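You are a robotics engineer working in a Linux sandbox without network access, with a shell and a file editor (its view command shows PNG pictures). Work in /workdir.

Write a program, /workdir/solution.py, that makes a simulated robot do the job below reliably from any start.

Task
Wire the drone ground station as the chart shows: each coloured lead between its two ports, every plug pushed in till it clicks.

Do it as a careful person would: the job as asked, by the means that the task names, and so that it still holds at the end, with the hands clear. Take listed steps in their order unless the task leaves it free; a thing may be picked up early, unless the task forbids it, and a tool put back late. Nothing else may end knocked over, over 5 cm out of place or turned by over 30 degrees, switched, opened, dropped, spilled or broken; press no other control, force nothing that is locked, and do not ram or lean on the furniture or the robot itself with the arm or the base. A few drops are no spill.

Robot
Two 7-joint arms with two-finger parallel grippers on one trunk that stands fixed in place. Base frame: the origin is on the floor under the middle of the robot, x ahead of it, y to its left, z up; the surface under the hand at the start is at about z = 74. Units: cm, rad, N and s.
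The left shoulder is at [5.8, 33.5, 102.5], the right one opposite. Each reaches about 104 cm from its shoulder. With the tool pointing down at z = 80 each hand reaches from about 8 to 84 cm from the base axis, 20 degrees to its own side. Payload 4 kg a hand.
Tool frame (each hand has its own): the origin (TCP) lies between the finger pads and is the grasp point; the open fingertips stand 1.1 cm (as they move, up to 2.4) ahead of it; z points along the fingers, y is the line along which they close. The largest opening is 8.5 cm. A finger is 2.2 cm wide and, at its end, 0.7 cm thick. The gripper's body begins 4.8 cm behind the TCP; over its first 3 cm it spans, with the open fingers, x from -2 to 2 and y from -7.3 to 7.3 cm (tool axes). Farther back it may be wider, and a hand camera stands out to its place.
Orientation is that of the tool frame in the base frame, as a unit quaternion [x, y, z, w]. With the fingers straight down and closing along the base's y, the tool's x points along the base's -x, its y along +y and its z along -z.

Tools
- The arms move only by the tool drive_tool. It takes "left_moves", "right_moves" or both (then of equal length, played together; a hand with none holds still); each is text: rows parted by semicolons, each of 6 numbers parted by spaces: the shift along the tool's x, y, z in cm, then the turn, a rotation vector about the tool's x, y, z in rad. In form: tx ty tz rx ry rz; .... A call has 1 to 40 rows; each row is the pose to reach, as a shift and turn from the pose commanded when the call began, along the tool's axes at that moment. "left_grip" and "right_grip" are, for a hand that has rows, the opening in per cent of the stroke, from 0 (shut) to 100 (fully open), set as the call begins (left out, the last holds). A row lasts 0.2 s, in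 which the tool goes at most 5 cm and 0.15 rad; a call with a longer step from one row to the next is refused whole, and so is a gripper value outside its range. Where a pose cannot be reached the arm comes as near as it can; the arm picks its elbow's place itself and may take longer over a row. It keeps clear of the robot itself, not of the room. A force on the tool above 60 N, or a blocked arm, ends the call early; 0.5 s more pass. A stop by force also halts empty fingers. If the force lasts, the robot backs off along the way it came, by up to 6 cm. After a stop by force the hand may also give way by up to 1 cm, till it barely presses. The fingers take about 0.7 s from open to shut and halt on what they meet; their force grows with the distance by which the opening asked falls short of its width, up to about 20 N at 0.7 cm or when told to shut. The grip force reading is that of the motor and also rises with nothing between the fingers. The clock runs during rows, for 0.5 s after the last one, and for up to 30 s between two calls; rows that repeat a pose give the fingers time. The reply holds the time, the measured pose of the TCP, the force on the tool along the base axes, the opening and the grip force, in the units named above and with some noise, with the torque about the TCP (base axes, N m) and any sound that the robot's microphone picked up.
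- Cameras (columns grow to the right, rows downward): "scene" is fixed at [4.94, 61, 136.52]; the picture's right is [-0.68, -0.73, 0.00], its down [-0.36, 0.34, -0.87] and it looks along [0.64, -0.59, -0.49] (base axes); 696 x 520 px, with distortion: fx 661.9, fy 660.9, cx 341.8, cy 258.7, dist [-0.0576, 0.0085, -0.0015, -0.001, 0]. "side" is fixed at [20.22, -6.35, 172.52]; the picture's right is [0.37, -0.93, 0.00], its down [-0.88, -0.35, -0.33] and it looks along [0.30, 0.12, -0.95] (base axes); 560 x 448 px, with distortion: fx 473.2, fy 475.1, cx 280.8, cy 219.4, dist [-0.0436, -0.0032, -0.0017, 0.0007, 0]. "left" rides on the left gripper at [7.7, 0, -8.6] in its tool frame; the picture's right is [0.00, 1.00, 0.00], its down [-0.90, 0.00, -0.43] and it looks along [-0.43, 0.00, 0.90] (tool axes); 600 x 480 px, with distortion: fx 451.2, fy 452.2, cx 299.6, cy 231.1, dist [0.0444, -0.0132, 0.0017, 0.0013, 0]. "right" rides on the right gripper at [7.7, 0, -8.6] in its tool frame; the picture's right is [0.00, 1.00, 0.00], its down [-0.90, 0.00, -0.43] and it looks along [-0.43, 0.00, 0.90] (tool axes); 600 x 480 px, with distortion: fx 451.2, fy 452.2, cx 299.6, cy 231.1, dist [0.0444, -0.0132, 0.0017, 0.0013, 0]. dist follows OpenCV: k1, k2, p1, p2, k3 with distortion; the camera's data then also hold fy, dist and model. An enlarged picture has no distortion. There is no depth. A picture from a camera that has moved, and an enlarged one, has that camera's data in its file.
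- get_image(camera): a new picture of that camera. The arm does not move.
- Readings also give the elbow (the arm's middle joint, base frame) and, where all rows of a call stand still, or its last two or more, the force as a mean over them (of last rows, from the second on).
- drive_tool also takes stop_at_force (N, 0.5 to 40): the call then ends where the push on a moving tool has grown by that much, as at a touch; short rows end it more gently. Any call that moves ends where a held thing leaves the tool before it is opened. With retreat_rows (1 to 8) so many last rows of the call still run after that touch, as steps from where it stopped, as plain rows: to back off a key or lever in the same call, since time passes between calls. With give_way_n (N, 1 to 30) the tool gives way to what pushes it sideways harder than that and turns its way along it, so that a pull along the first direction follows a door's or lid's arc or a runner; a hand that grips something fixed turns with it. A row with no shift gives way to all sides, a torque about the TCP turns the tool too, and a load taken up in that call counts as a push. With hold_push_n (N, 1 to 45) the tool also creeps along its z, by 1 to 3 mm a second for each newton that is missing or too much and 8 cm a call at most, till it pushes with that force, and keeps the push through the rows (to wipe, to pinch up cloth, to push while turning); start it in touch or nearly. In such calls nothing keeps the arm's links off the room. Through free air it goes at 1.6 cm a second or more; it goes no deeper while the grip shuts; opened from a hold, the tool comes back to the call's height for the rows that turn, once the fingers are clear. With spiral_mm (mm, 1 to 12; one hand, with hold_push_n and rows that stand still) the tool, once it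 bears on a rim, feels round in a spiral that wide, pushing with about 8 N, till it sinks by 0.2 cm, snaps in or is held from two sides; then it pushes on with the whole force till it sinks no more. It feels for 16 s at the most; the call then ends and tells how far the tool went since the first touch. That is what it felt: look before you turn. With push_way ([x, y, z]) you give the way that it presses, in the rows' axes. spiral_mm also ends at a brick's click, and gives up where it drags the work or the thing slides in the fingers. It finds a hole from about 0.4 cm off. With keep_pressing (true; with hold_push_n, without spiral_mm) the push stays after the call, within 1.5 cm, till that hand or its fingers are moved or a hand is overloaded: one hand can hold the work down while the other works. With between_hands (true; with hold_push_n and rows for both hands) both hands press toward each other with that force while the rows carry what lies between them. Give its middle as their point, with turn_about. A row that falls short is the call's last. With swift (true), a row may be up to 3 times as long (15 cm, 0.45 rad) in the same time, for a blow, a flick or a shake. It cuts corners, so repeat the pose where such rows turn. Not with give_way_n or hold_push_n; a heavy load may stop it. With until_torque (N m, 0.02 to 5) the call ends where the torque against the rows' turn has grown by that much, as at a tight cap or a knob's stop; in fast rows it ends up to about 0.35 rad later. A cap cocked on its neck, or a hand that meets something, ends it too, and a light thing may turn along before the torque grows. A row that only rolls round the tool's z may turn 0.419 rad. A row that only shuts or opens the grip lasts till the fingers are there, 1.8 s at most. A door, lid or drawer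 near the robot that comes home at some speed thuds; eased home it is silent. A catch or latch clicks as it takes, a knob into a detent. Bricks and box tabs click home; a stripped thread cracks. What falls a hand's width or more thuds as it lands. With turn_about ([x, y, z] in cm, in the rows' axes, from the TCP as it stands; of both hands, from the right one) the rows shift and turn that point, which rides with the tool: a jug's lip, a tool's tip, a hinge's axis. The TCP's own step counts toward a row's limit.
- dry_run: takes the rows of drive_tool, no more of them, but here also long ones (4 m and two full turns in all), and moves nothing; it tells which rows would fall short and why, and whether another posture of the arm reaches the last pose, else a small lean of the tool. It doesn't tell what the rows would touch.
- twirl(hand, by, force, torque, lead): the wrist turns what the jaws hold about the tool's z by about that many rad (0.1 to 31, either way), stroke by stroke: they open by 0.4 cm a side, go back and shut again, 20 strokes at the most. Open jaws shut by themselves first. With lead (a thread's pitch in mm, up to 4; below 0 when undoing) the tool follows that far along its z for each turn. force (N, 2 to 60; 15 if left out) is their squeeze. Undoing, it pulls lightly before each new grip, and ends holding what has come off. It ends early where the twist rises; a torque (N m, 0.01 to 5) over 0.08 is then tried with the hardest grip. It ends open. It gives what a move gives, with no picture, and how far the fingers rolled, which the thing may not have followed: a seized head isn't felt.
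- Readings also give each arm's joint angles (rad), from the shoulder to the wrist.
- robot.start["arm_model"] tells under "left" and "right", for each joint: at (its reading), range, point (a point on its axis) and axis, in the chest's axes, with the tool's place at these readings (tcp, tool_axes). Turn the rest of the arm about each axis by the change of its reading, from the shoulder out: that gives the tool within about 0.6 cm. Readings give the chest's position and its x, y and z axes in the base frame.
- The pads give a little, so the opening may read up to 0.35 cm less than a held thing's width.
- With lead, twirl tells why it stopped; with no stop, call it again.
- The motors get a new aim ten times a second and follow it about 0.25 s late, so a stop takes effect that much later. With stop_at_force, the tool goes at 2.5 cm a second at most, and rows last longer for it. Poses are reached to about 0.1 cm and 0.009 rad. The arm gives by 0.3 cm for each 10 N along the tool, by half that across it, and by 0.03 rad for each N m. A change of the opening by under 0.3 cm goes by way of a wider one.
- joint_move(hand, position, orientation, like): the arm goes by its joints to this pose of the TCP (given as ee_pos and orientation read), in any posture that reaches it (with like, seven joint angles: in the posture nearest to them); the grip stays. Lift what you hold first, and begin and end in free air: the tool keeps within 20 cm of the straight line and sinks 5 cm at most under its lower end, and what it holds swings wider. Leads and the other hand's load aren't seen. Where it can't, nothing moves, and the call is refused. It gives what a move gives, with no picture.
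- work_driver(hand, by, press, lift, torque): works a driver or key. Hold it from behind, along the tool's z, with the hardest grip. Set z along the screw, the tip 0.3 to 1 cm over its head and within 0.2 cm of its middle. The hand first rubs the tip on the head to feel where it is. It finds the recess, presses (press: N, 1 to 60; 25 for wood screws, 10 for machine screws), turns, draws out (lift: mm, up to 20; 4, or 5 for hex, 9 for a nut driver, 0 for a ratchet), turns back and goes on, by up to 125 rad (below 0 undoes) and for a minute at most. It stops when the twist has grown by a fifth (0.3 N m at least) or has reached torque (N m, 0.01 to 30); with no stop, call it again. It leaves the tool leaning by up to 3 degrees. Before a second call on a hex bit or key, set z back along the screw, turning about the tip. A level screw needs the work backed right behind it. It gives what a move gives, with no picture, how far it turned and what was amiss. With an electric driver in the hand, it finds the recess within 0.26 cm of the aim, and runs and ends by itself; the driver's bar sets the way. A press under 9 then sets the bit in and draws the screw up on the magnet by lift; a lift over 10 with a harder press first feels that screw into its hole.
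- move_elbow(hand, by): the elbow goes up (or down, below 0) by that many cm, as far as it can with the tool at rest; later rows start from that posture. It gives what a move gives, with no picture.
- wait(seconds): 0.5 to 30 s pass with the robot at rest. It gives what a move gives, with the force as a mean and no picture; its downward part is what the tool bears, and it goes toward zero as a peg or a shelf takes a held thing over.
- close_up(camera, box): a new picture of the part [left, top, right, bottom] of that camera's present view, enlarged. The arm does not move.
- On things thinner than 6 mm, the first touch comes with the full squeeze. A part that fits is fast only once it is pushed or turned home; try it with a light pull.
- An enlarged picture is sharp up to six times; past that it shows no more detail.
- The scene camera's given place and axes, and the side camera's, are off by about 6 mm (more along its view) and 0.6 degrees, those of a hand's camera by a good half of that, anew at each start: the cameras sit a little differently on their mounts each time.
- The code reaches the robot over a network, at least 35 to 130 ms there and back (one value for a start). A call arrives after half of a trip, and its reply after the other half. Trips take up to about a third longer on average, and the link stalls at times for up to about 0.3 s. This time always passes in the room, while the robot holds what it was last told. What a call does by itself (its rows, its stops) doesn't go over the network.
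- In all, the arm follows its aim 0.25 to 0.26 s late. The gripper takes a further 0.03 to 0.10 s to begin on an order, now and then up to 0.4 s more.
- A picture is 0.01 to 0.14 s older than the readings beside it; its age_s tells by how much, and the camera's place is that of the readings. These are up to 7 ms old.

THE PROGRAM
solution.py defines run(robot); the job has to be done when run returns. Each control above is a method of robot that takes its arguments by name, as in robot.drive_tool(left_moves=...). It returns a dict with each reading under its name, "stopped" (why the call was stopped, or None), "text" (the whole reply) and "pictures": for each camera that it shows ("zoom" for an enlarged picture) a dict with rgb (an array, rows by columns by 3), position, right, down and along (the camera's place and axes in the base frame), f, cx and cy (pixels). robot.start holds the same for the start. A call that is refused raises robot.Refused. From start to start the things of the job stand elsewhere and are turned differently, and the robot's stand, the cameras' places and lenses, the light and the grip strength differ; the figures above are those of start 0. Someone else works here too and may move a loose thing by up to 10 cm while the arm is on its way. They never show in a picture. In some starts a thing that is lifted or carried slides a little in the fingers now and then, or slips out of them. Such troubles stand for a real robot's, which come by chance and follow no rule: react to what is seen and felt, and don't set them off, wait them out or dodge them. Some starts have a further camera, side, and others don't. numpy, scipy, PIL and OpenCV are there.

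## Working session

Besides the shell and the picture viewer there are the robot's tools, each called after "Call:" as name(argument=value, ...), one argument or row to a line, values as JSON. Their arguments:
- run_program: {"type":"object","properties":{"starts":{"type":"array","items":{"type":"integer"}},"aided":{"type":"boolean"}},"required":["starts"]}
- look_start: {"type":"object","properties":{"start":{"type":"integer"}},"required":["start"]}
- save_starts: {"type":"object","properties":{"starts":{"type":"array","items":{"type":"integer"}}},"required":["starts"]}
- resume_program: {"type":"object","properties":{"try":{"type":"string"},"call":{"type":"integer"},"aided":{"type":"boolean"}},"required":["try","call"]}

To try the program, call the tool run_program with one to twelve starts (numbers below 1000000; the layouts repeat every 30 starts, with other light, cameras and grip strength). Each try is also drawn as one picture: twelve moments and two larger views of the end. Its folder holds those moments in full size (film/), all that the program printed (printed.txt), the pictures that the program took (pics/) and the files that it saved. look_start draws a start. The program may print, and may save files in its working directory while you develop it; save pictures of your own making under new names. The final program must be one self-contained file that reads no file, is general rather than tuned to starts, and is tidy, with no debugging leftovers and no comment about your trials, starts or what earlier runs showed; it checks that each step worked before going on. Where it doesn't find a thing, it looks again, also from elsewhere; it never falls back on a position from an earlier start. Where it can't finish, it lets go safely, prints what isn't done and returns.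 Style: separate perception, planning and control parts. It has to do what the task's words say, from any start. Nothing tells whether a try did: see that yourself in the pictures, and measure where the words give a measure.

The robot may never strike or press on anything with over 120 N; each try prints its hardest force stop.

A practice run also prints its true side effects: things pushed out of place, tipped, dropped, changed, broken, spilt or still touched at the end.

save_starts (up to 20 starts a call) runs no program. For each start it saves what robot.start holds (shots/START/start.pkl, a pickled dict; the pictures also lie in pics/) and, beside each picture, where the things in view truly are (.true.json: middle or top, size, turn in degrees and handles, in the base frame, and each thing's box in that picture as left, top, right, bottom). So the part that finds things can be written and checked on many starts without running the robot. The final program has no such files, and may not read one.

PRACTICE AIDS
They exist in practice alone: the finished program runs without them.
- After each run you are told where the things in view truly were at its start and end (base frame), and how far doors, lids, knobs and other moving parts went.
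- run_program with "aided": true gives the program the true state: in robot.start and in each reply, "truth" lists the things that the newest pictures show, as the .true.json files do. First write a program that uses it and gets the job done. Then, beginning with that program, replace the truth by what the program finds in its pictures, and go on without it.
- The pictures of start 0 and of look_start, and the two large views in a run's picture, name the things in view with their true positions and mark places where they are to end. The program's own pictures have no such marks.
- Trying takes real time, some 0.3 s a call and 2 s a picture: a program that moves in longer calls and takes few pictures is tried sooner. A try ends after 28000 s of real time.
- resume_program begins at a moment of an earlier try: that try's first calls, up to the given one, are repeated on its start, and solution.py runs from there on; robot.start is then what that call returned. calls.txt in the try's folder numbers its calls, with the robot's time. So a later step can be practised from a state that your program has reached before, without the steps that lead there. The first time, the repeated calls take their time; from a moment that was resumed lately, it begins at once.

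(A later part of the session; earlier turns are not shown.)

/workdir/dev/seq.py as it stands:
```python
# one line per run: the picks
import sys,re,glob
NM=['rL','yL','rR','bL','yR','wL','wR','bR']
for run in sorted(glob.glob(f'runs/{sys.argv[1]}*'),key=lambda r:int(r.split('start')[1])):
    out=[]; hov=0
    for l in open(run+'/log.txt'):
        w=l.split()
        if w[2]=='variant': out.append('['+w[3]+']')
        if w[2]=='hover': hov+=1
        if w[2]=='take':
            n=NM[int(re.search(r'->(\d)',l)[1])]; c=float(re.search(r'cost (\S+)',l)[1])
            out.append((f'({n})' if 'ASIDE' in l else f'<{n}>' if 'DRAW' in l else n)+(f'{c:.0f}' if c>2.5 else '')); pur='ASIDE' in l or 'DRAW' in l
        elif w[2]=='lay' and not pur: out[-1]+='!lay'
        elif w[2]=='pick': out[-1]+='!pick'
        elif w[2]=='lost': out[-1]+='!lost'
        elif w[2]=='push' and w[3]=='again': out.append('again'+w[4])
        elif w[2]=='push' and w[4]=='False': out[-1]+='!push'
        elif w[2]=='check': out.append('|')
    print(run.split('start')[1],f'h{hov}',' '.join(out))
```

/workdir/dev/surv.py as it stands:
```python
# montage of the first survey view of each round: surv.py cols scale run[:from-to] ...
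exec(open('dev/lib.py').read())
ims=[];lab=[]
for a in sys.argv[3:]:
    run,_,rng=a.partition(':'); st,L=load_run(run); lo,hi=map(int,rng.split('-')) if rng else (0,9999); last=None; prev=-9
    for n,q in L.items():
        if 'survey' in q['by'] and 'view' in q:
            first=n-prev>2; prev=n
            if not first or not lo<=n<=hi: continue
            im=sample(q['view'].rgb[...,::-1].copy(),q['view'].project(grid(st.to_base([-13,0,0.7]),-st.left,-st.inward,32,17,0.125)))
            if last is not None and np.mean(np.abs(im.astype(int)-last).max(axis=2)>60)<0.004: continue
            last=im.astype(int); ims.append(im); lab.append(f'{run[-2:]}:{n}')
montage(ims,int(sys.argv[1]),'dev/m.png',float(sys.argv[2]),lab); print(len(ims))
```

Call:
run_program(
  starts=[3,13,24,5,23,14,17,22,2,28,18,29],
  aided=true,
)

```text
start 3: the program ran to its end; ended at 918 s after 574 calls; force stops 0; side effects: none; picture: runs/017_start3/film.png
truly, at the start (base frame, cm): black lead middle [21.8, 13.8, 74.2]; black plug middle [35.6, 34.4, 74.7], turned -94.0 degrees; black plug middle [32.6, -8.5, 74.7], turned -94.0 degrees; yellow lead middle [27.0, 11.2, 74.3]; yellow plug middle [35.9, 28.9, 74.7], turned -83.0 degrees; yellow plug middle [39.9, -3.9, 74.7], turned -83.0 degrees; red lead middle [33.6, 4.2, 74.4]; red plug middle [44.4, 13.0, 74.7], turned -101.0 degrees; red plug middle [40.1, -9.6, 74.7], turned -101.0 degrees; white lead middle [37.8, 11.7, 74.3]; white plug middle [44.3, 18.3, 74.6], turned -89.0 degrees; white plug middle [44.5, 5.3, 74.6], turned -89.0 degrees; battery cell middle [40.0, -24.4, 78.0], turned -90.0 degrees; battery cell middle [34.8, -24.4, 78.0], turned -90.0 degrees; battery cell middle [45.2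, -24.4, 78.0], turned -90.0 degrees; battery cell middle [40.0, -29.6, 78.0], turned -90.0 degrees
truly, at the end (base frame, cm): black lead middle [34.2, 7.2, 75.3]; black plug middle [47.5, 17.2, 77.6], turned -90.0 degrees; black plug middle [47.5, -11.5, 77.6], turned -90.0 degrees; yellow lead middle [35.0, 20.0, 75.3]; yellow plug middle [47.7, 30.6, 77.6], turned -90.0 degrees; yellow plug middle [47.7, 9.2, 77.6], turned -90.0 degrees; red lead middle [39.4, 28.2, 77.2]; red plug middle [47.5, 36.0, 77.5], turned 90.0 degrees; red plug middle [47.5, 22.6, 77.6], turned -90.0 degrees; white lead middle [40.4, 0.3, 76.5]; white plug middle [47.4, 3.9, 77.5], turned -93.0 degrees; white plug middle [47.4, -5.0, 77.6], turned -94.0 degrees; cell spacer middle [32.1, -46.0, 76.0], turned -90.0 degrees; cell holder middle [52.5, -46.0, 78.3], turned -90.0 degrees; contact board middle [25.9, -46.0, 76.3], turned -90.0 degrees; pack parts board middle [29.0, -46.0, 74.7], turned -90.0 degrees
white plug clicked into monitor SCREEN
white plug clicked into recorder SCREEN
yellow plug clicked into receiver VIDEO OUT
yellow plug clicked into recorder VIDEO IN
black plug clicked into monitor DC IN
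red plug clicked into supply DC A
black plug clicked into supply DC B
red plug clicked into receiver DC IN
All eight plugs are in.

start 13: the program ran to its end; ended at 421 s after 236 calls; force stops 0; side effects: none; picture: runs/017_start13/film.png
truly, at the start (base frame, cm): black lead middle [32.2, 4.5, 74.2]; black plug middle [49.1, 22.7, 74.7], turned -103.0 degrees; black plug middle [39.6, -19.2, 74.7], turned -103.0 degrees; yellow lead middle [37.0, -7.2, 74.4]; yellow plug middle [51.6, 6.2, 74.7], turned -104.0 degrees; yellow plug middle [43.8, -25.9, 74.7], turned -104.0 degrees; red lead middle [41.8, 1.1, 74.3]; red plug middle [47.4, 14.3, 74.7], turned -78.0 degrees; red plug middle [53.3, -7.9, 74.7], turned -75.0 degrees; white lead middle [46.2, 3.4, 74.3]; white plug middle [52.3, 10.3, 74.6], turned -86.0 degrees; white plug middle [53.2, -2.6, 74.6], turned -86.0 degrees; battery cell middle [50.0, -34.4, 78.0], turned -90.0 degrees; battery cell middle [44.8, -34.4, 78.0], turned -90.0 degrees; battery cell middle [55.2, -34.4, 78.0], turned -90.0 degrees; battery cell middle [50.0, -39.6, 78.0], turned -90.0 degrees
truly, at the end (base frame, cm): black lead middle [43.8, -0.8, 75.6]; black plug middle [57.5, 7.2, 77.7], turned -90.0 degrees; black plug middle [57.5, -21.5, 77.7], turned 90.0 degrees; yellow lead middle [46.8, 4.6, 75.7]; yellow plug middle [57.7, 20.6, 77.6], turned -89.0 degrees; yellow plug middle [57.7, -0.8, 77.6], turned -89.0 degrees; red lead middle [47.8, 18.6, 75.7]; red plug middle [57.5, 26.0, 77.6], turned -90.0 degrees; red plug middle [57.5, 12.6, 77.7], turned -90.0 degrees; white lead middle [50.4, -10.6, 77.2]; white plug middle [57.5, -6.1, 77.7], turned -91.0 degrees; white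 plug middle [57.5, -15.1, 77.7], turned -89.0 degrees; cell spacer middle [42.1, -56.0, 76.0], turned -90.0 degrees; contact board middle [35.9, -56.0, 76.3], turned -90.0 degrees; pack parts board middle [39.0, -56.0, 74.7], turned -90.0 degrees; battery cell middle [44.8, -39.6, 78.0], turned -90.0 degrees
white plug clicked into monitor SCREEN
white plug clicked into recorder SCREEN
red plug clicked into receiver DC IN
red plug clicked into supply DC A
yellow plug clicked into recorder VIDEO IN
yellow plug clicked into receiver VIDEO OUT
black plug clicked into supply DC B
black plug clicked into monitor DC IN
All eight plugs are in.

start 24: the program ran to its end; ended at 439 s after 253 calls; force stops 0; side effects: none; picture: runs/017_start24/film.png
truly, at the start (base frame, cm): black lead middle [36.5, 0.5, 74.3]; black plug middle [44.6, 24.0, 74.7], turned -79.0 degrees; black plug middle [52.7, -18.3, 74.7], turned -79.0 degrees; yellow lead middle [39.9, -7.0, 74.4]; yellow plug middle [54.5, 8.6, 74.7], turned -97.0 degrees; yellow plug middle [50.3, -24.1, 74.7], turned -97.0 degrees; red lead middle [39.1, 4.9, 74.3]; red plug middle [50.4, 14.2, 74.7], turned -103.0 degrees; red plug middle [45.3, -8.2, 74.7], turned -103.0 degrees; white lead middle [41.8, 0.9, 74.3]; white plug middle [46.0, 9.1, 74.6], turned -72.0 degrees; white plug middle [50.1, -3.2, 74.6], turned -72.0 degrees; battery cell middle [44.8, -34.4, 78.0], turned -90.0 degrees; battery cell middle [50.0, -34.4, 78.0], turned -90.0 degrees; battery cell middle [55.2, -34.4, 78.0], turned -90.0 degrees; battery cell middle [44.8, -39.6, 78.0], turned -90.0 degrees
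truly, at the end (base frame, cm): black lead middle [42.4, -5.3, 75.2]; black plug middle [57.5, 7.2, 77.6], turned -90.0 degrees; black plug middle [57.5, -21.5, 77.7], turned -90.0 degrees; yellow lead middle [50.1, 0.2, 75.9]; yellow plug middle [57.9, -3.3, 74.9], turned 171.0 degrees; yellow plug middle [57.7, -0.8, 77.6], turned -90.0 degrees; red lead middle [47.5, 19.4, 75.8]; red plug middle [57.5, 26.0, 77.6], turned -90.0 degrees; red plug middle [57.5, 12.6, 77.7], turned -90.0 degrees; white lead middle [50.4, -10.5, 77.2]; white plug middle [57.4, -6.1, 77.7], turned -93.0 degrees; white plug middle [57.5, -15.2, 77.7], turned -89.0 degrees; cell spacer middle [42.1, -56.0, 76.0], turned -90.0 degrees; contact board middle [35.9, -56.0, 76.3], turned -90.0 degrees; pack parts board middle [39.0, -56.0, 74.7], turned -90.0 degrees; battery cell middle [44.8, -39.6, 78.0], turned -90.0 degrees
white plug clicked into recorder SCREEN
white plug clicked into monitor SCREEN
red plug clicked into receiver DC IN
red plug clicked into supply DC A
yellow plug clicked into recorder VIDEO IN
black plug clicked into supply DC B
black plug clicked into monitor DC IN
Not done: no way was found to take the remaining plugs. Still without a plug: receiver VIDEO OUT.

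start 5: the program ran to its end; ended at 405 s after 231 calls; force stops 0; side effects: none; picture: runs/017_start5/film.png
truly, at the start (base frame, cm): black lead middle [30.9, 0.9, 74.2]; black plug middle [43.6, 22.3, 74.7], turned -91.0 degrees; black plug middle [43.2, -20.7, 74.7], turned -91.0 degrees; yellow lead middle [39.9, 10.1, 74.3]; yellow plug middle [52.7, 25.2, 74.7], turned -97.0 degrees; yellow plug middle [48.9, -7.6, 74.7], turned -97.0 degrees; red lead middle [42.9, 7.7, 74.3]; red plug middle [51.7, 19.3, 74.7], turned -90.0 degrees; red plug middle [51.9, -3.7, 74.7], turned -89.0 degrees; white lead middle [43.3, 7.0, 74.3]; white plug middle [50.1, 13.3, 74.6], turned -91.0 degrees; white plug middle [49.8, 0.3, 74.6], turned -91.0 degrees; battery cell middle [50.0, -29.4, 78.0], turned -90.0 degrees; battery cell middle [55.2, -29.4, 78.0], turned -90.0 degrees; battery cell middle [44.8, -29.4, 78.0], turned -90.0 degrees; battery cell middle [50.0, -34.6, 78.0], turned -90.0 degrees
truly, at the end (base frame, cm): black lead middle [42.4, -0.2, 75.2]; black plug middle [57.5, 12.2, 77.6], turned -90.0 degrees; black plug middle [57.5, -16.5, 77.6], turned -90.0 degrees; yellow lead middle [44.8, 15.3, 75.2]; yellow plug middle [57.7, 25.6, 77.6], turned -90.0 degrees; yellow plug middle [57.7, 4.2, 77.6], turned -90.0 degrees; red lead middle [47.4, 24.4, 75.9]; red plug middle [57.5, 31.0, 77.6], turned -90.0 degrees; red plug middle [57.5, 17.6, 77.6], turned -90.0 degrees; white lead middle [50.4, -5.6, 77.0]; white plug middle [57.5, -1.2, 77.6], turned -90.0 degrees; white plug middle [57.5, -10.1, 77.6], turned -90.0 degrees; cell spacer middle [42.1, -51.0, 76.0], turned -90.0 degrees; contact board middle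 [35.9, -51.0, 76.3], turned -90.0 degrees; pack parts board middle [39.0, -51.0, 74.7], turned -90.0 degrees; battery cell middle [44.8, -34.6, 78.0], turned -90.0 degrees
white plug clicked into monitor SCREEN
white plug clicked into recorder SCREEN
yellow plug clicked into receiver VIDEO OUT
red plug clicked into receiver DC IN
red plug clicked into supply DC A
yellow plug clicked into recorder VIDEO IN
black plug clicked into supply DC B
black plug clicked into monitor DC IN
All eight plugs are in.

start 23: the program ran to its end; ended at 478 s after 261 calls; force stops 0; side effects: none; picture: runs/017_start23/film.png
truly, at the start (base frame, cm): black lead middle [33.9, 14.2, 74.3]; black plug middle [48.7, 34.1, 74.7], turned -97.0 degrees; black plug middle [43.7, -8.6, 74.7], turned -97.0 degrees; yellow lead middle [39.6, 12.1, 74.3]; yellow plug middle [51.9, 27.7, 74.7], turned -95.0 degrees; yellow plug middle [49.3, -5.2, 74.7], turned -95.0 degrees; red lead middle [41.3, 12.8, 74.3]; red plug middle [49.9, 24.5, 74.7], turned -89.0 degrees; red plug middle [50.5, 1.5, 74.7], turned -89.0 degrees; white lead middle [44.4, 13.8, 74.3]; white plug middle [52.0, 19.0, 74.6], turned -100.0 degrees; white plug middle [49.7, 6.2, 74.6], turned -100.0 degrees; battery cell middle [44.8, -24.4, 78.0], turned -90.0 degrees; battery cell middle [50.0, -24.4, 78.0], turned -90.0 degrees; battery cell middle [44.8, -29.6, 78.0], turned -90.0 degrees; battery cell middle [55.2, -24.4, 78.0], turned -90.0 degrees
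truly, at the end (base frame, cm): black lead middle [42.4, 4.8, 75.3]; black plug middle [57.5, 17.2, 77.6], turned -90.0 degrees; black plug middle [57.5, -11.5, 77.6], turned -90.0 degrees; yellow lead middle [44.7, 20.1, 75.4]; yellow plug middle [57.7, 30.6, 77.6], turned -90.0 degrees; yellow plug middle [57.7, 9.2, 77.6], turned -90.0 degrees; red lead middle [47.5, 29.4, 75.8]; red plug middle [57.5, 36.0, 77.6], turned -90.0 degrees; red plug middle [57.5, 22.6, 77.6], turned -90.0 degrees; white lead middle [50.4, -0.6, 77.4]; white plug middle [57.4, 3.9, 77.7], turned -91.0 degrees; white plug middle [57.5, -5.1, 77.7], turned -89.0 degrees; cell spacer middle [42.1, -46.0, 76.0], turned -90.0 degrees; contact board middle [35.9, -46.0, 76.3], turned -90.0 degrees; pack parts board middle [39.0, -46.0, 74.7], turned -90.0 degrees; battery cell middle [44.8, -29.6, 78.0], turned -90.0 degrees
white plug clicked into monitor SCREEN
white plug clicked into recorder SCREEN
red plug clicked into receiver DC IN
red plug clicked into supply DC A
yellow plug clicked into receiver VIDEO OUT
yellow plug clicked into recorder VIDEO IN
black plug clicked into supply DC B
black plug clicked into monitor DC IN
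All eight plugs are in.

start 14: the program ran to its end; ended at 419 s after 240 calls; force stops 0; side effects: none; picture: runs/017_start14/film.png
truly, at the start (base frame, cm): black lead middle [37.4, 6.7, 74.3]; black plug middle [50.1, 28.0, 74.7], turned -91.0 degrees; black plug middle [49.5, -15.0, 74.7], turned -91.0 degrees; yellow lead middle [44.2, 4.3, 74.3]; yellow plug middle [51.7, 22.8, 74.7], turned -78.0 degrees; yellow plug middle [58.6, -9.5, 74.7], turned -78.0 degrees; red lead middle [45.9, 7.1, 74.3]; red plug middle [55.4, 18.1, 74.7], turned -93.0 degrees; red plug middle [54.2, -4.9, 74.7], turned -92.0 degrees; white lead middle [52.1, 6.6, 74.3]; white plug middle [57.3, 14.2, 74.6], turned -79.0 degrees; white plug middle [59.8, 1.5, 74.6], turned -79.0 degrees; battery cell middle [49.8, -29.4, 78.0], turned -90.0 degrees; battery cell middle [55.0, -29.4, 78.0], turned -90.0 degrees; battery cell middle [49.8, -34.6, 78.0], turned -90.0 degrees; battery cell middle [60.2, -29.4, 78.0], turned -90.0 degrees
truly, at the end (base frame, cm): black lead middle [47.4, -0.3, 75.3]; black plug middle [62.5, 12.2, 77.6], turned -90.0 degrees; black plug middle [62.5, -16.5, 77.6], turned -90.0 degrees; yellow lead middle [49.7, 14.4, 75.3]; yellow plug middle [62.7, 25.6, 77.6], turned -90.0 degrees; yellow plug middle [62.7, 4.2, 77.6], turned -90.0 degrees; red lead middle [52.4, 24.4, 76.1]; red plug middle [62.5, 31.0, 77.6], turned -90.0 degrees; red plug middle [62.5, 17.6, 77.7], turned -90.0 degrees; white lead middle [55.4, -5.6, 77.2]; white plug middle [62.5, -1.2, 77.6], turned -90.0 degrees; white plug middle [62.5, -10.1, 77.7], turned -89.0 degrees; contact board middle [40.9, -51.0, 76.3], turned -90.0 degrees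; cell spacer middle [47.1, -51.0, 76.0], turned -90.0 degrees; pack parts board middle [44.0, -51.0, 74.7], turned -90.0 degrees; battery cell middle [49.8, -34.6, 78.0], turned -90.0 degrees
white plug clicked into monitor SCREEN
white plug clicked into recorder SCREEN
yellow plug clicked into receiver VIDEO OUT
red plug clicked into receiver DC IN
red plug clicked into supply DC A
yellow plug clicked into recorder VIDEO IN
black plug clicked into supply DC B
black plug clicked into monitor DC IN
All eight plugs are in.

start 17: the program ran to its end; ended at 511 s after 291 calls; force stops 0; side effects: none; picture: runs/017_start17/film.png
truly, at the start (base frame, cm): black lead middle [43.8, 1.0, 74.3]; black plug middle [53.9, 23.7, 74.7], turned -84.0 degrees; black plug middle [58.4, -19.1, 74.7], turned -84.0 degrees; yellow lead middle [48.3, -0.4, 74.3]; yellow plug middle [56.7, 17.6, 74.7], turned -81.0 degrees; yellow plug middle [61.7, -15.0, 74.7], turned -81.0 degrees; red lead middle [52.2, 0.9, 74.4]; red plug middle [59.7, 13.3, 74.7], turned -85.0 degrees; red plug middle [61.8, -9.5, 74.7], turned -82.0 degrees; white lead middle [52.2, 1.8, 74.4]; white plug middle [58.8, 7.6, 74.6], turned -95.0 degrees; white plug middle [58.9, -4.1, 74.6], turned -87.0 degrees; battery cell middle [54.8, -34.4, 78.0], turned -90.0 degrees; battery cell middle [60.0, -34.4, 78.0], turned -90.0 degrees; battery cell middle [54.8, -39.6, 78.0], turned -90.0 degrees; battery cell middle [60.0, -39.6, 78.0], turned -90.0 degrees
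truly, at the end (base frame, cm): black lead middle [53.5, -3.5, 75.5]; black plug middle [67.5, 7.2, 77.6], turned -90.0 degrees; black plug middle [67.5, -21.5, 77.6], turned -90.0 degrees; yellow lead middle [56.0, 13.2, 75.9]; yellow plug middle [67.7, 20.6, 77.6], turned -90.0 degrees; yellow plug middle [67.7, -0.8, 77.6], turned -90.0 degrees; red lead middle [57.8, 17.1, 77.0]; red plug middle [67.5, 12.6, 77.6], turned -90.0 degrees; red plug middle [67.5, 26.0, 77.7], turned -90.0 degrees; white lead middle [60.5, -10.2, 76.9]; white plug middle [67.5, -6.1, 77.6], turned -92.0 degrees; white plug middle [67.5, -15.1, 77.6], turned -89.0 degrees; contact board middle [45.9, -56.0, 76.3], turned -90.0 degrees; cell spacer middle [52.1, -56.0, 76.0], turned -90.0 degrees; pack parts board middle [49.0, -56.0, 74.7], turned -90.0 degrees; battery cell middle [54.8, -39.6, 78.0], turned -90.0 degrees
white plug clicked into monitor SCREEN
white plug clicked into recorder SCREEN
yellow plug clicked into receiver VIDEO OUT
red plug clicked into supply DC A
yellow plug clicked into recorder VIDEO IN
black plug clicked into supply DC B
black plug clicked into monitor DC IN
red plug clicked into receiver DC IN
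All eight plugs are in.

start 22: the program ran to its end; ended at 381 s after 219 calls; force stops 0; side effects: none; picture: runs/017_start22/film.png
truly, at the start (base frame, cm): black lead middle [39.9, 5.7, 74.3]; black plug middle [47.5, 28.9, 74.7], turned -79.0 degrees; black plug middle [56.4, -13.0, 74.7], turned -79.0 degrees; yellow lead middle [35.5, 6.5, 74.3]; yellow plug middle [45.6, 23.6, 74.7], turned -86.0 degrees; yellow plug middle [47.5, -9.3, 74.7], turned -87.0 degrees; red lead middle [41.6, 6.1, 74.3]; red plug middle [49.2, 18.5, 74.7], turned -84.0 degrees; red plug middle [51.7, -4.4, 74.7], turned -84.0 degrees; white lead middle [43.7, 8.7, 74.3]; white plug middle [51.7, 13.3, 74.6], turned -105.0 degrees; white plug middle [48.4, 0.7, 74.6], turned -105.0 degrees; battery cell middle [44.8, -29.4, 78.0], turned -90.0 degrees; battery cell middle [50.0, -29.4, 78.0], turned -90.0 degrees; battery cell middle [55.2, -29.4, 78.0], turned -90.0 degrees; battery cell middle [44.8, -34.6, 78.0], turned -90.0 degrees
truly, at the end (base frame, cm): black lead middle [45.4, 2.6, 75.3]; black plug middle [57.5, 12.2, 77.7], turned -90.0 degrees; black plug middle [57.5, -16.5, 77.6], turned -90.0 degrees; yellow lead middle [44.8, 13.9, 75.3]; yellow plug middle [57.7, 25.6, 77.6], turned -90.0 degrees; yellow plug middle [57.7, 4.2, 77.6], turned -90.0 degrees; red lead middle [47.4, 24.5, 76.1]; red plug middle [57.5, 31.0, 77.6], turned -90.0 degrees; red plug middle [57.5, 17.6, 77.7], turned -90.0 degrees; white lead middle [50.4, -5.6, 77.3]; white plug middle [57.5, -1.2, 77.7], turned -91.0 degrees; white plug middle [57.5, -10.1, 77.7], turned -89.0 degrees; cell spacer middle [42.1, -51.0, 76.0], turned -90.0 degrees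; contact board middle [35.9, -51.0, 76.3], turned -90.0 degrees; pack parts board middle [39.0, -51.0, 74.7], turned -90.0 degrees; battery cell middle [44.8, -34.6, 78.0], turned -90.0 degrees
black plug clicked into monitor DC IN
white plug clicked into monitor SCREEN
white plug clicked into recorder SCREEN
yellow plug clicked into receiver VIDEO OUT
red plug clicked into receiver DC IN
red plug clicked into supply DC A
yellow plug clicked into recorder VIDEO IN
black plug clicked into supply DC B
All eight plugs are in.

start 2: the program ran to its end; ended at 406 s after 232 calls; force stops 0; side effects: none; picture: runs/017_start2/film.png
truly, at the start (base frame, cm): black lead middle [34.0, 10.8, 74.3]; black plug middle [50.1, 29.6, 74.7], turned -101.0 degrees; black plug middle [42.3, -12.6, 74.7], turned -101.0 degrees; yellow lead middle [39.8, 10.8, 74.3]; yellow plug middle [53.7, 24.9, 74.7], turned -101.0 degrees; yellow plug middle [47.5, -7.5, 74.7], turned -101.0 degrees; red lead middle [45.5, 8.6, 74.3]; red plug middle [54.5, 20.5, 74.7], turned -87.0 degrees; red plug middle [54.2, -2.5, 74.7], turned -86.0 degrees; white lead middle [46.9, 10.2, 74.4]; white plug middle [56.4, 11.6, 74.6], turned -124.0 degrees; white plug middle [47.7, 0.9, 74.7], turned -130.0 degrees; battery cell middle [44.8, -29.4, 78.0], turned -90.0 degrees; battery cell middle [50.0, -29.4, 78.0], turned -90.0 degrees; battery cell middle [55.2, -29.4, 78.0], turned -90.0 degrees; battery cell middle [44.8, -34.6, 78.0], turned -90.0 degrees
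truly, at the end (base frame, cm): black lead middle [42.4, -0.2, 75.3]; black plug middle [57.5, 12.2, 77.6], turned -90.0 degrees; black plug middle [57.5, -16.5, 77.6], turned -90.0 degrees; yellow lead middle [44.7, 14.4, 75.3]; yellow plug middle [57.7, 25.6, 77.6], turned -90.0 degrees; yellow plug middle [57.7, 4.2, 77.6], turned -90.0 degrees; red lead middle [47.4, 24.5, 76.1]; red plug middle [57.5, 31.0, 77.6], turned -90.0 degrees; red plug middle [57.5, 17.6, 77.6], turned -90.0 degrees; white lead middle [50.4, -5.6, 77.3]; white plug middle [57.5, -1.1, 77.7], turned -91.0 degrees; white plug middle [57.5, -10.1, 77.7], turned -89.0 degrees; cell spacer middle [42.1, -51.0, 76.0], turned -90.0 degrees; contact board middle [35.9, -51.0, 76.3], turned -90.0 degrees; pack parts board middle [39.0, -51.0, 74.7], turned -90.0 degrees; battery cell middle [44.8, -34.6, 78.0], turned -90.0 degrees
white plug clicked into monitor SCREEN
white plug clicked into recorder SCREEN
yellow plug clicked into receiver VIDEO OUT
red plug clicked into receiver DC IN
red plug clicked into supply DC A
yellow plug clicked into recorder VIDEO IN
black plug clicked into supply DC B
black plug clicked into monitor DC IN
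All eight plugs are in.

start 28: the program ran to its end; ended at 364 s after 213 calls; force stops 0; side effects: none; picture: runs/017_start28/film.png
truly, at the start (base frame, cm): black lead middle [44.0, 7.9, 74.3]; black plug middle [56.8, 28.9, 74.7], turned -91.0 degrees; black plug middle [54.8, -14.0, 74.7], turned -91.0 degrees; yellow lead middle [43.2, 6.0, 74.4]; yellow plug middle [54.4, 22.3, 74.7], turned -91.0 degrees; yellow plug middle [54.2, -10.6, 74.7], turned -91.0 degrees; red lead middle [49.7, 8.0, 74.3]; red plug middle [59.7, 18.5, 74.7], turned -97.0 degrees; red plug middle [57.2, -4.4, 74.7], turned -96.0 degrees; white lead middle [46.8, 9.1, 74.6]; white plug middle [55.1, 13.5, 74.6], turned -106.0 degrees; white plug middle [51.4, 1.3, 74.7], turned -104.0 degrees; battery cell middle [49.8, -29.4, 78.0], turned -90.0 degrees; battery cell middle [55.0, -29.4, 78.0], turned -90.0 degrees; battery cell middle [49.8, -34.6, 78.0], turned -90.0 degrees; battery cell middle [60.2, -29.4, 78.0], turned -90.0 degrees
truly, at the end (base frame, cm): black lead middle [47.9, 0.6, 75.3]; black plug middle [62.5, 12.2, 77.6], turned -90.0 degrees; black plug middle [62.5, -16.5, 77.6], turned -90.0 degrees; yellow lead middle [49.9, 14.3, 75.3]; yellow plug middle [62.7, 25.6, 77.6], turned -90.0 degrees; yellow plug middle [62.7, 4.2, 77.6], turned -90.0 degrees; red lead middle [52.5, 24.5, 76.0]; red plug middle [62.5, 31.0, 77.6], turned -90.0 degrees; red plug middle [62.5, 17.6, 77.6], turned -90.0 degrees; white lead middle [55.4, -5.5, 77.3]; white plug middle [62.5, -1.1, 77.7], turned -91.0 degrees; white plug middle [62.5, -10.1, 77.6], turned -90.0 degrees; contact board middle [40.9, -51.0, 76.3], turned -90.0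 degrees; cell spacer middle [47.1, -51.0, 76.0], turned -90.0 degrees; pack parts board middle [44.0, -51.0, 74.7], turned -90.0 degrees; battery cell middle [49.8, -34.6, 78.0], turned -90.0 degrees
white plug clicked into monitor SCREEN
white plug clicked into recorder SCREEN
yellow plug clicked into receiver VIDEO OUT
red plug clicked into receiver DC IN
red plug clicked into supply DC A
yellow plug clicked into recorder VIDEO IN
black plug clicked into supply DC B
black plug clicked into monitor DC IN
All eight plugs are in.

start 18: the program ran to its end; ended at 393 s after 216 calls; force stops 0; side effects: none; picture: runs/017_start18/film.png
truly, at the start (base frame, cm): 
truly, at the end (base frame, cm): black lead middle [37.3, -5.3, 75.2]; black plug middle [52.5, 7.2, 77.6], turned -90.0 degrees; black plug middle [52.5, -21.5, 77.6], turned -90.0 degrees; yellow lead middle [39.8, 10.4, 75.3]; yellow plug middle [52.7, 20.6, 77.6], turned -90.0 degrees; yellow plug middle [52.7, -0.8, 77.6], turned -90.0 degrees; red lead middle [42.4, 19.4, 76.0]; red plug middle [52.5, 26.0, 77.6], turned -90.0 degrees; red plug middle [52.5, 12.6, 77.6], turned -90.0 degrees; white lead middle [45.4, -10.6, 77.2]; white plug middle [52.5, -6.2, 77.7], turned -90.0 degrees; white plug middle [52.5, -15.1, 77.6], turned -90.0 degrees; cell spacer middle [37.1, -56.0, 76.0], turned -90.0 degrees; battery cell middle [39.8, -39.6, 78.0], turned -90.0 degrees; contact board middle [30.9, -56.0, 76.3], turned -90.0 degrees; battery cell middle [45.0, -39.6, 78.0], turned -90.0 degrees
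white plug clicked into monitor SCREEN
white plug clicked into recorder SCREEN
yellow plug clicked into receiver VIDEO OUT
red plug clicked into receiver DC IN
red plug clicked into supply DC A
yellow plug clicked into recorder VIDEO IN
black plug clicked into supply DC B
black plug clicked into monitor DC IN
All eight plugs are in.

start 29: the program ran to its end; ended at 376 s after 214 calls; force stops 0; side effects: none; picture: runs/017_start29/film.png
truly, at the start (base frame, cm): black lead middle [41.9, -3.4, 74.3]; black plug middle [53.3, 18.1, 74.7], turned -91.0 degrees; black plug middle [54.4, -24.9, 74.7], turned -90.0 degrees; yellow lead middle [42.3, -5.3, 74.3]; yellow plug middle [49.7, 12.2, 74.7], turned -87.0 degrees; yellow plug middle [55.8, -20.5, 74.7], turned -80.0 degrees; red lead middle [47.9, -2.5, 74.3]; red plug middle [57.0, 8.8, 74.7], turned -91.0 degrees; red plug middle [56.6, -14.2, 74.7], turned -91.0 degrees; white lead middle [46.6, -0.9, 74.6]; white plug middle [54.0, 4.7, 74.6], turned -96.0 degrees; white plug middle [52.2, -8.2, 74.6], turned -96.0 degrees; battery cell middle [49.8, -39.4, 78.0], turned -90.0 degrees; battery cell middle [55.0, -39.4, 78.0], turned -90.0 degrees; battery cell middle [60.2, -39.4, 78.0], turned -90.0 degrees; battery cell middle [49.8, -44.6, 78.0], turned -90.0 degrees
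truly, at the end (base frame, cm): black lead middle [50.6, -5.1, 75.7]; black plug middle [62.5, 2.2, 77.6], turned -90.0 degrees; black plug middle [62.5, -26.5, 77.7], turned -90.0 degrees; yellow lead middle [50.3, 2.9, 75.3]; yellow plug middle [62.7, 15.6, 77.6], turned -90.0 degrees; yellow plug middle [62.7, -5.8, 77.6], turned -90.0 degrees; red lead middle [52.5, 14.1, 75.9]; red plug middle [62.5, 21.0, 77.6], turned -90.0 degrees; red plug middle [62.5, 7.6, 77.6], turned -90.0 degrees; white lead middle [55.4, -15.5, 77.3]; white plug middle [62.5, -11.1, 77.7], turned -91.0 degrees; white plug middle [62.5, -20.1, 77.7], turned -90.0 degrees; battery cell middle [49.8, -44.6, 78.0], turned -90.0 degrees; contact board middle [40.9, -61.0, 76.3], turned -90.0 degrees; cell spacer middle [47.1, -61.0, 76.0], turned -90.0 degrees; pack parts board middle [44.0, -61.0, 74.7], turned -90.0 degrees
white plug clicked into monitor SCREEN
white plug clicked into recorder SCREEN
yellow plug clicked into receiver VIDEO OUT
red plug clicked into receiver DC IN
red plug clicked into supply DC A
yellow plug clicked into recorder VIDEO IN
black plug clicked into supply DC B
black plug clicked into monitor DC IN
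All eight plugs are in.
```

```bash
cd /workdir; python3 dev/seq.py 017; python3 dev/surv.py 6 0.5 017_start24 017_start17 017_start3:0-330 017_start14:0-160
```

```text
2 h11 (yR) wR wL yL (bL) rL <rR>3 rR yR bL bR |
3 h22 (yR) wR wL!lay wL yL (bL) (bL)4 <bL>5 (bL)3 <bL>6 (bL)4 yR6 bR7 (bL)6 <bL>8 <rL>5 rR5 <rL>5 bL5 <rL>7!pick <rL>10 rL7 |
5 h12 (yR) wR wL yL (bL)3 rL <rR>3 rR yR bL bR |
13 h12 wR (yL) wL (bL) rL rR5 yR yL bL <bR>4 bR |
14 h11 (yR) wR wL yL (bL) rL <rR>4 rR yR bL bR |
17 h15 (yR) wR wL yL (bL) rR yR5 bL5 bR5 <rL>11 <rL>5 rL |
18 h10 (yR) wR wL yL (bL) rL rR yR bL bR |
22 h10 bR (yR) wR wL yL (bL) rL rR yR bL |
23 h13 (yR) wR wL <yL>4 (bL) (rL)5 rL <rR>4 rR yL yR bL bR |
24 h12 wR!lay wL wR (bL) rL <rR>4 rR yR5 bL6 <bR>9 bR5 |
28 h10 (yR) wR wL yL (bL) rL rR yR bL bR |
29 h10 (yR) wR wL yL (bL) rL rR yR bL bR |
57
```

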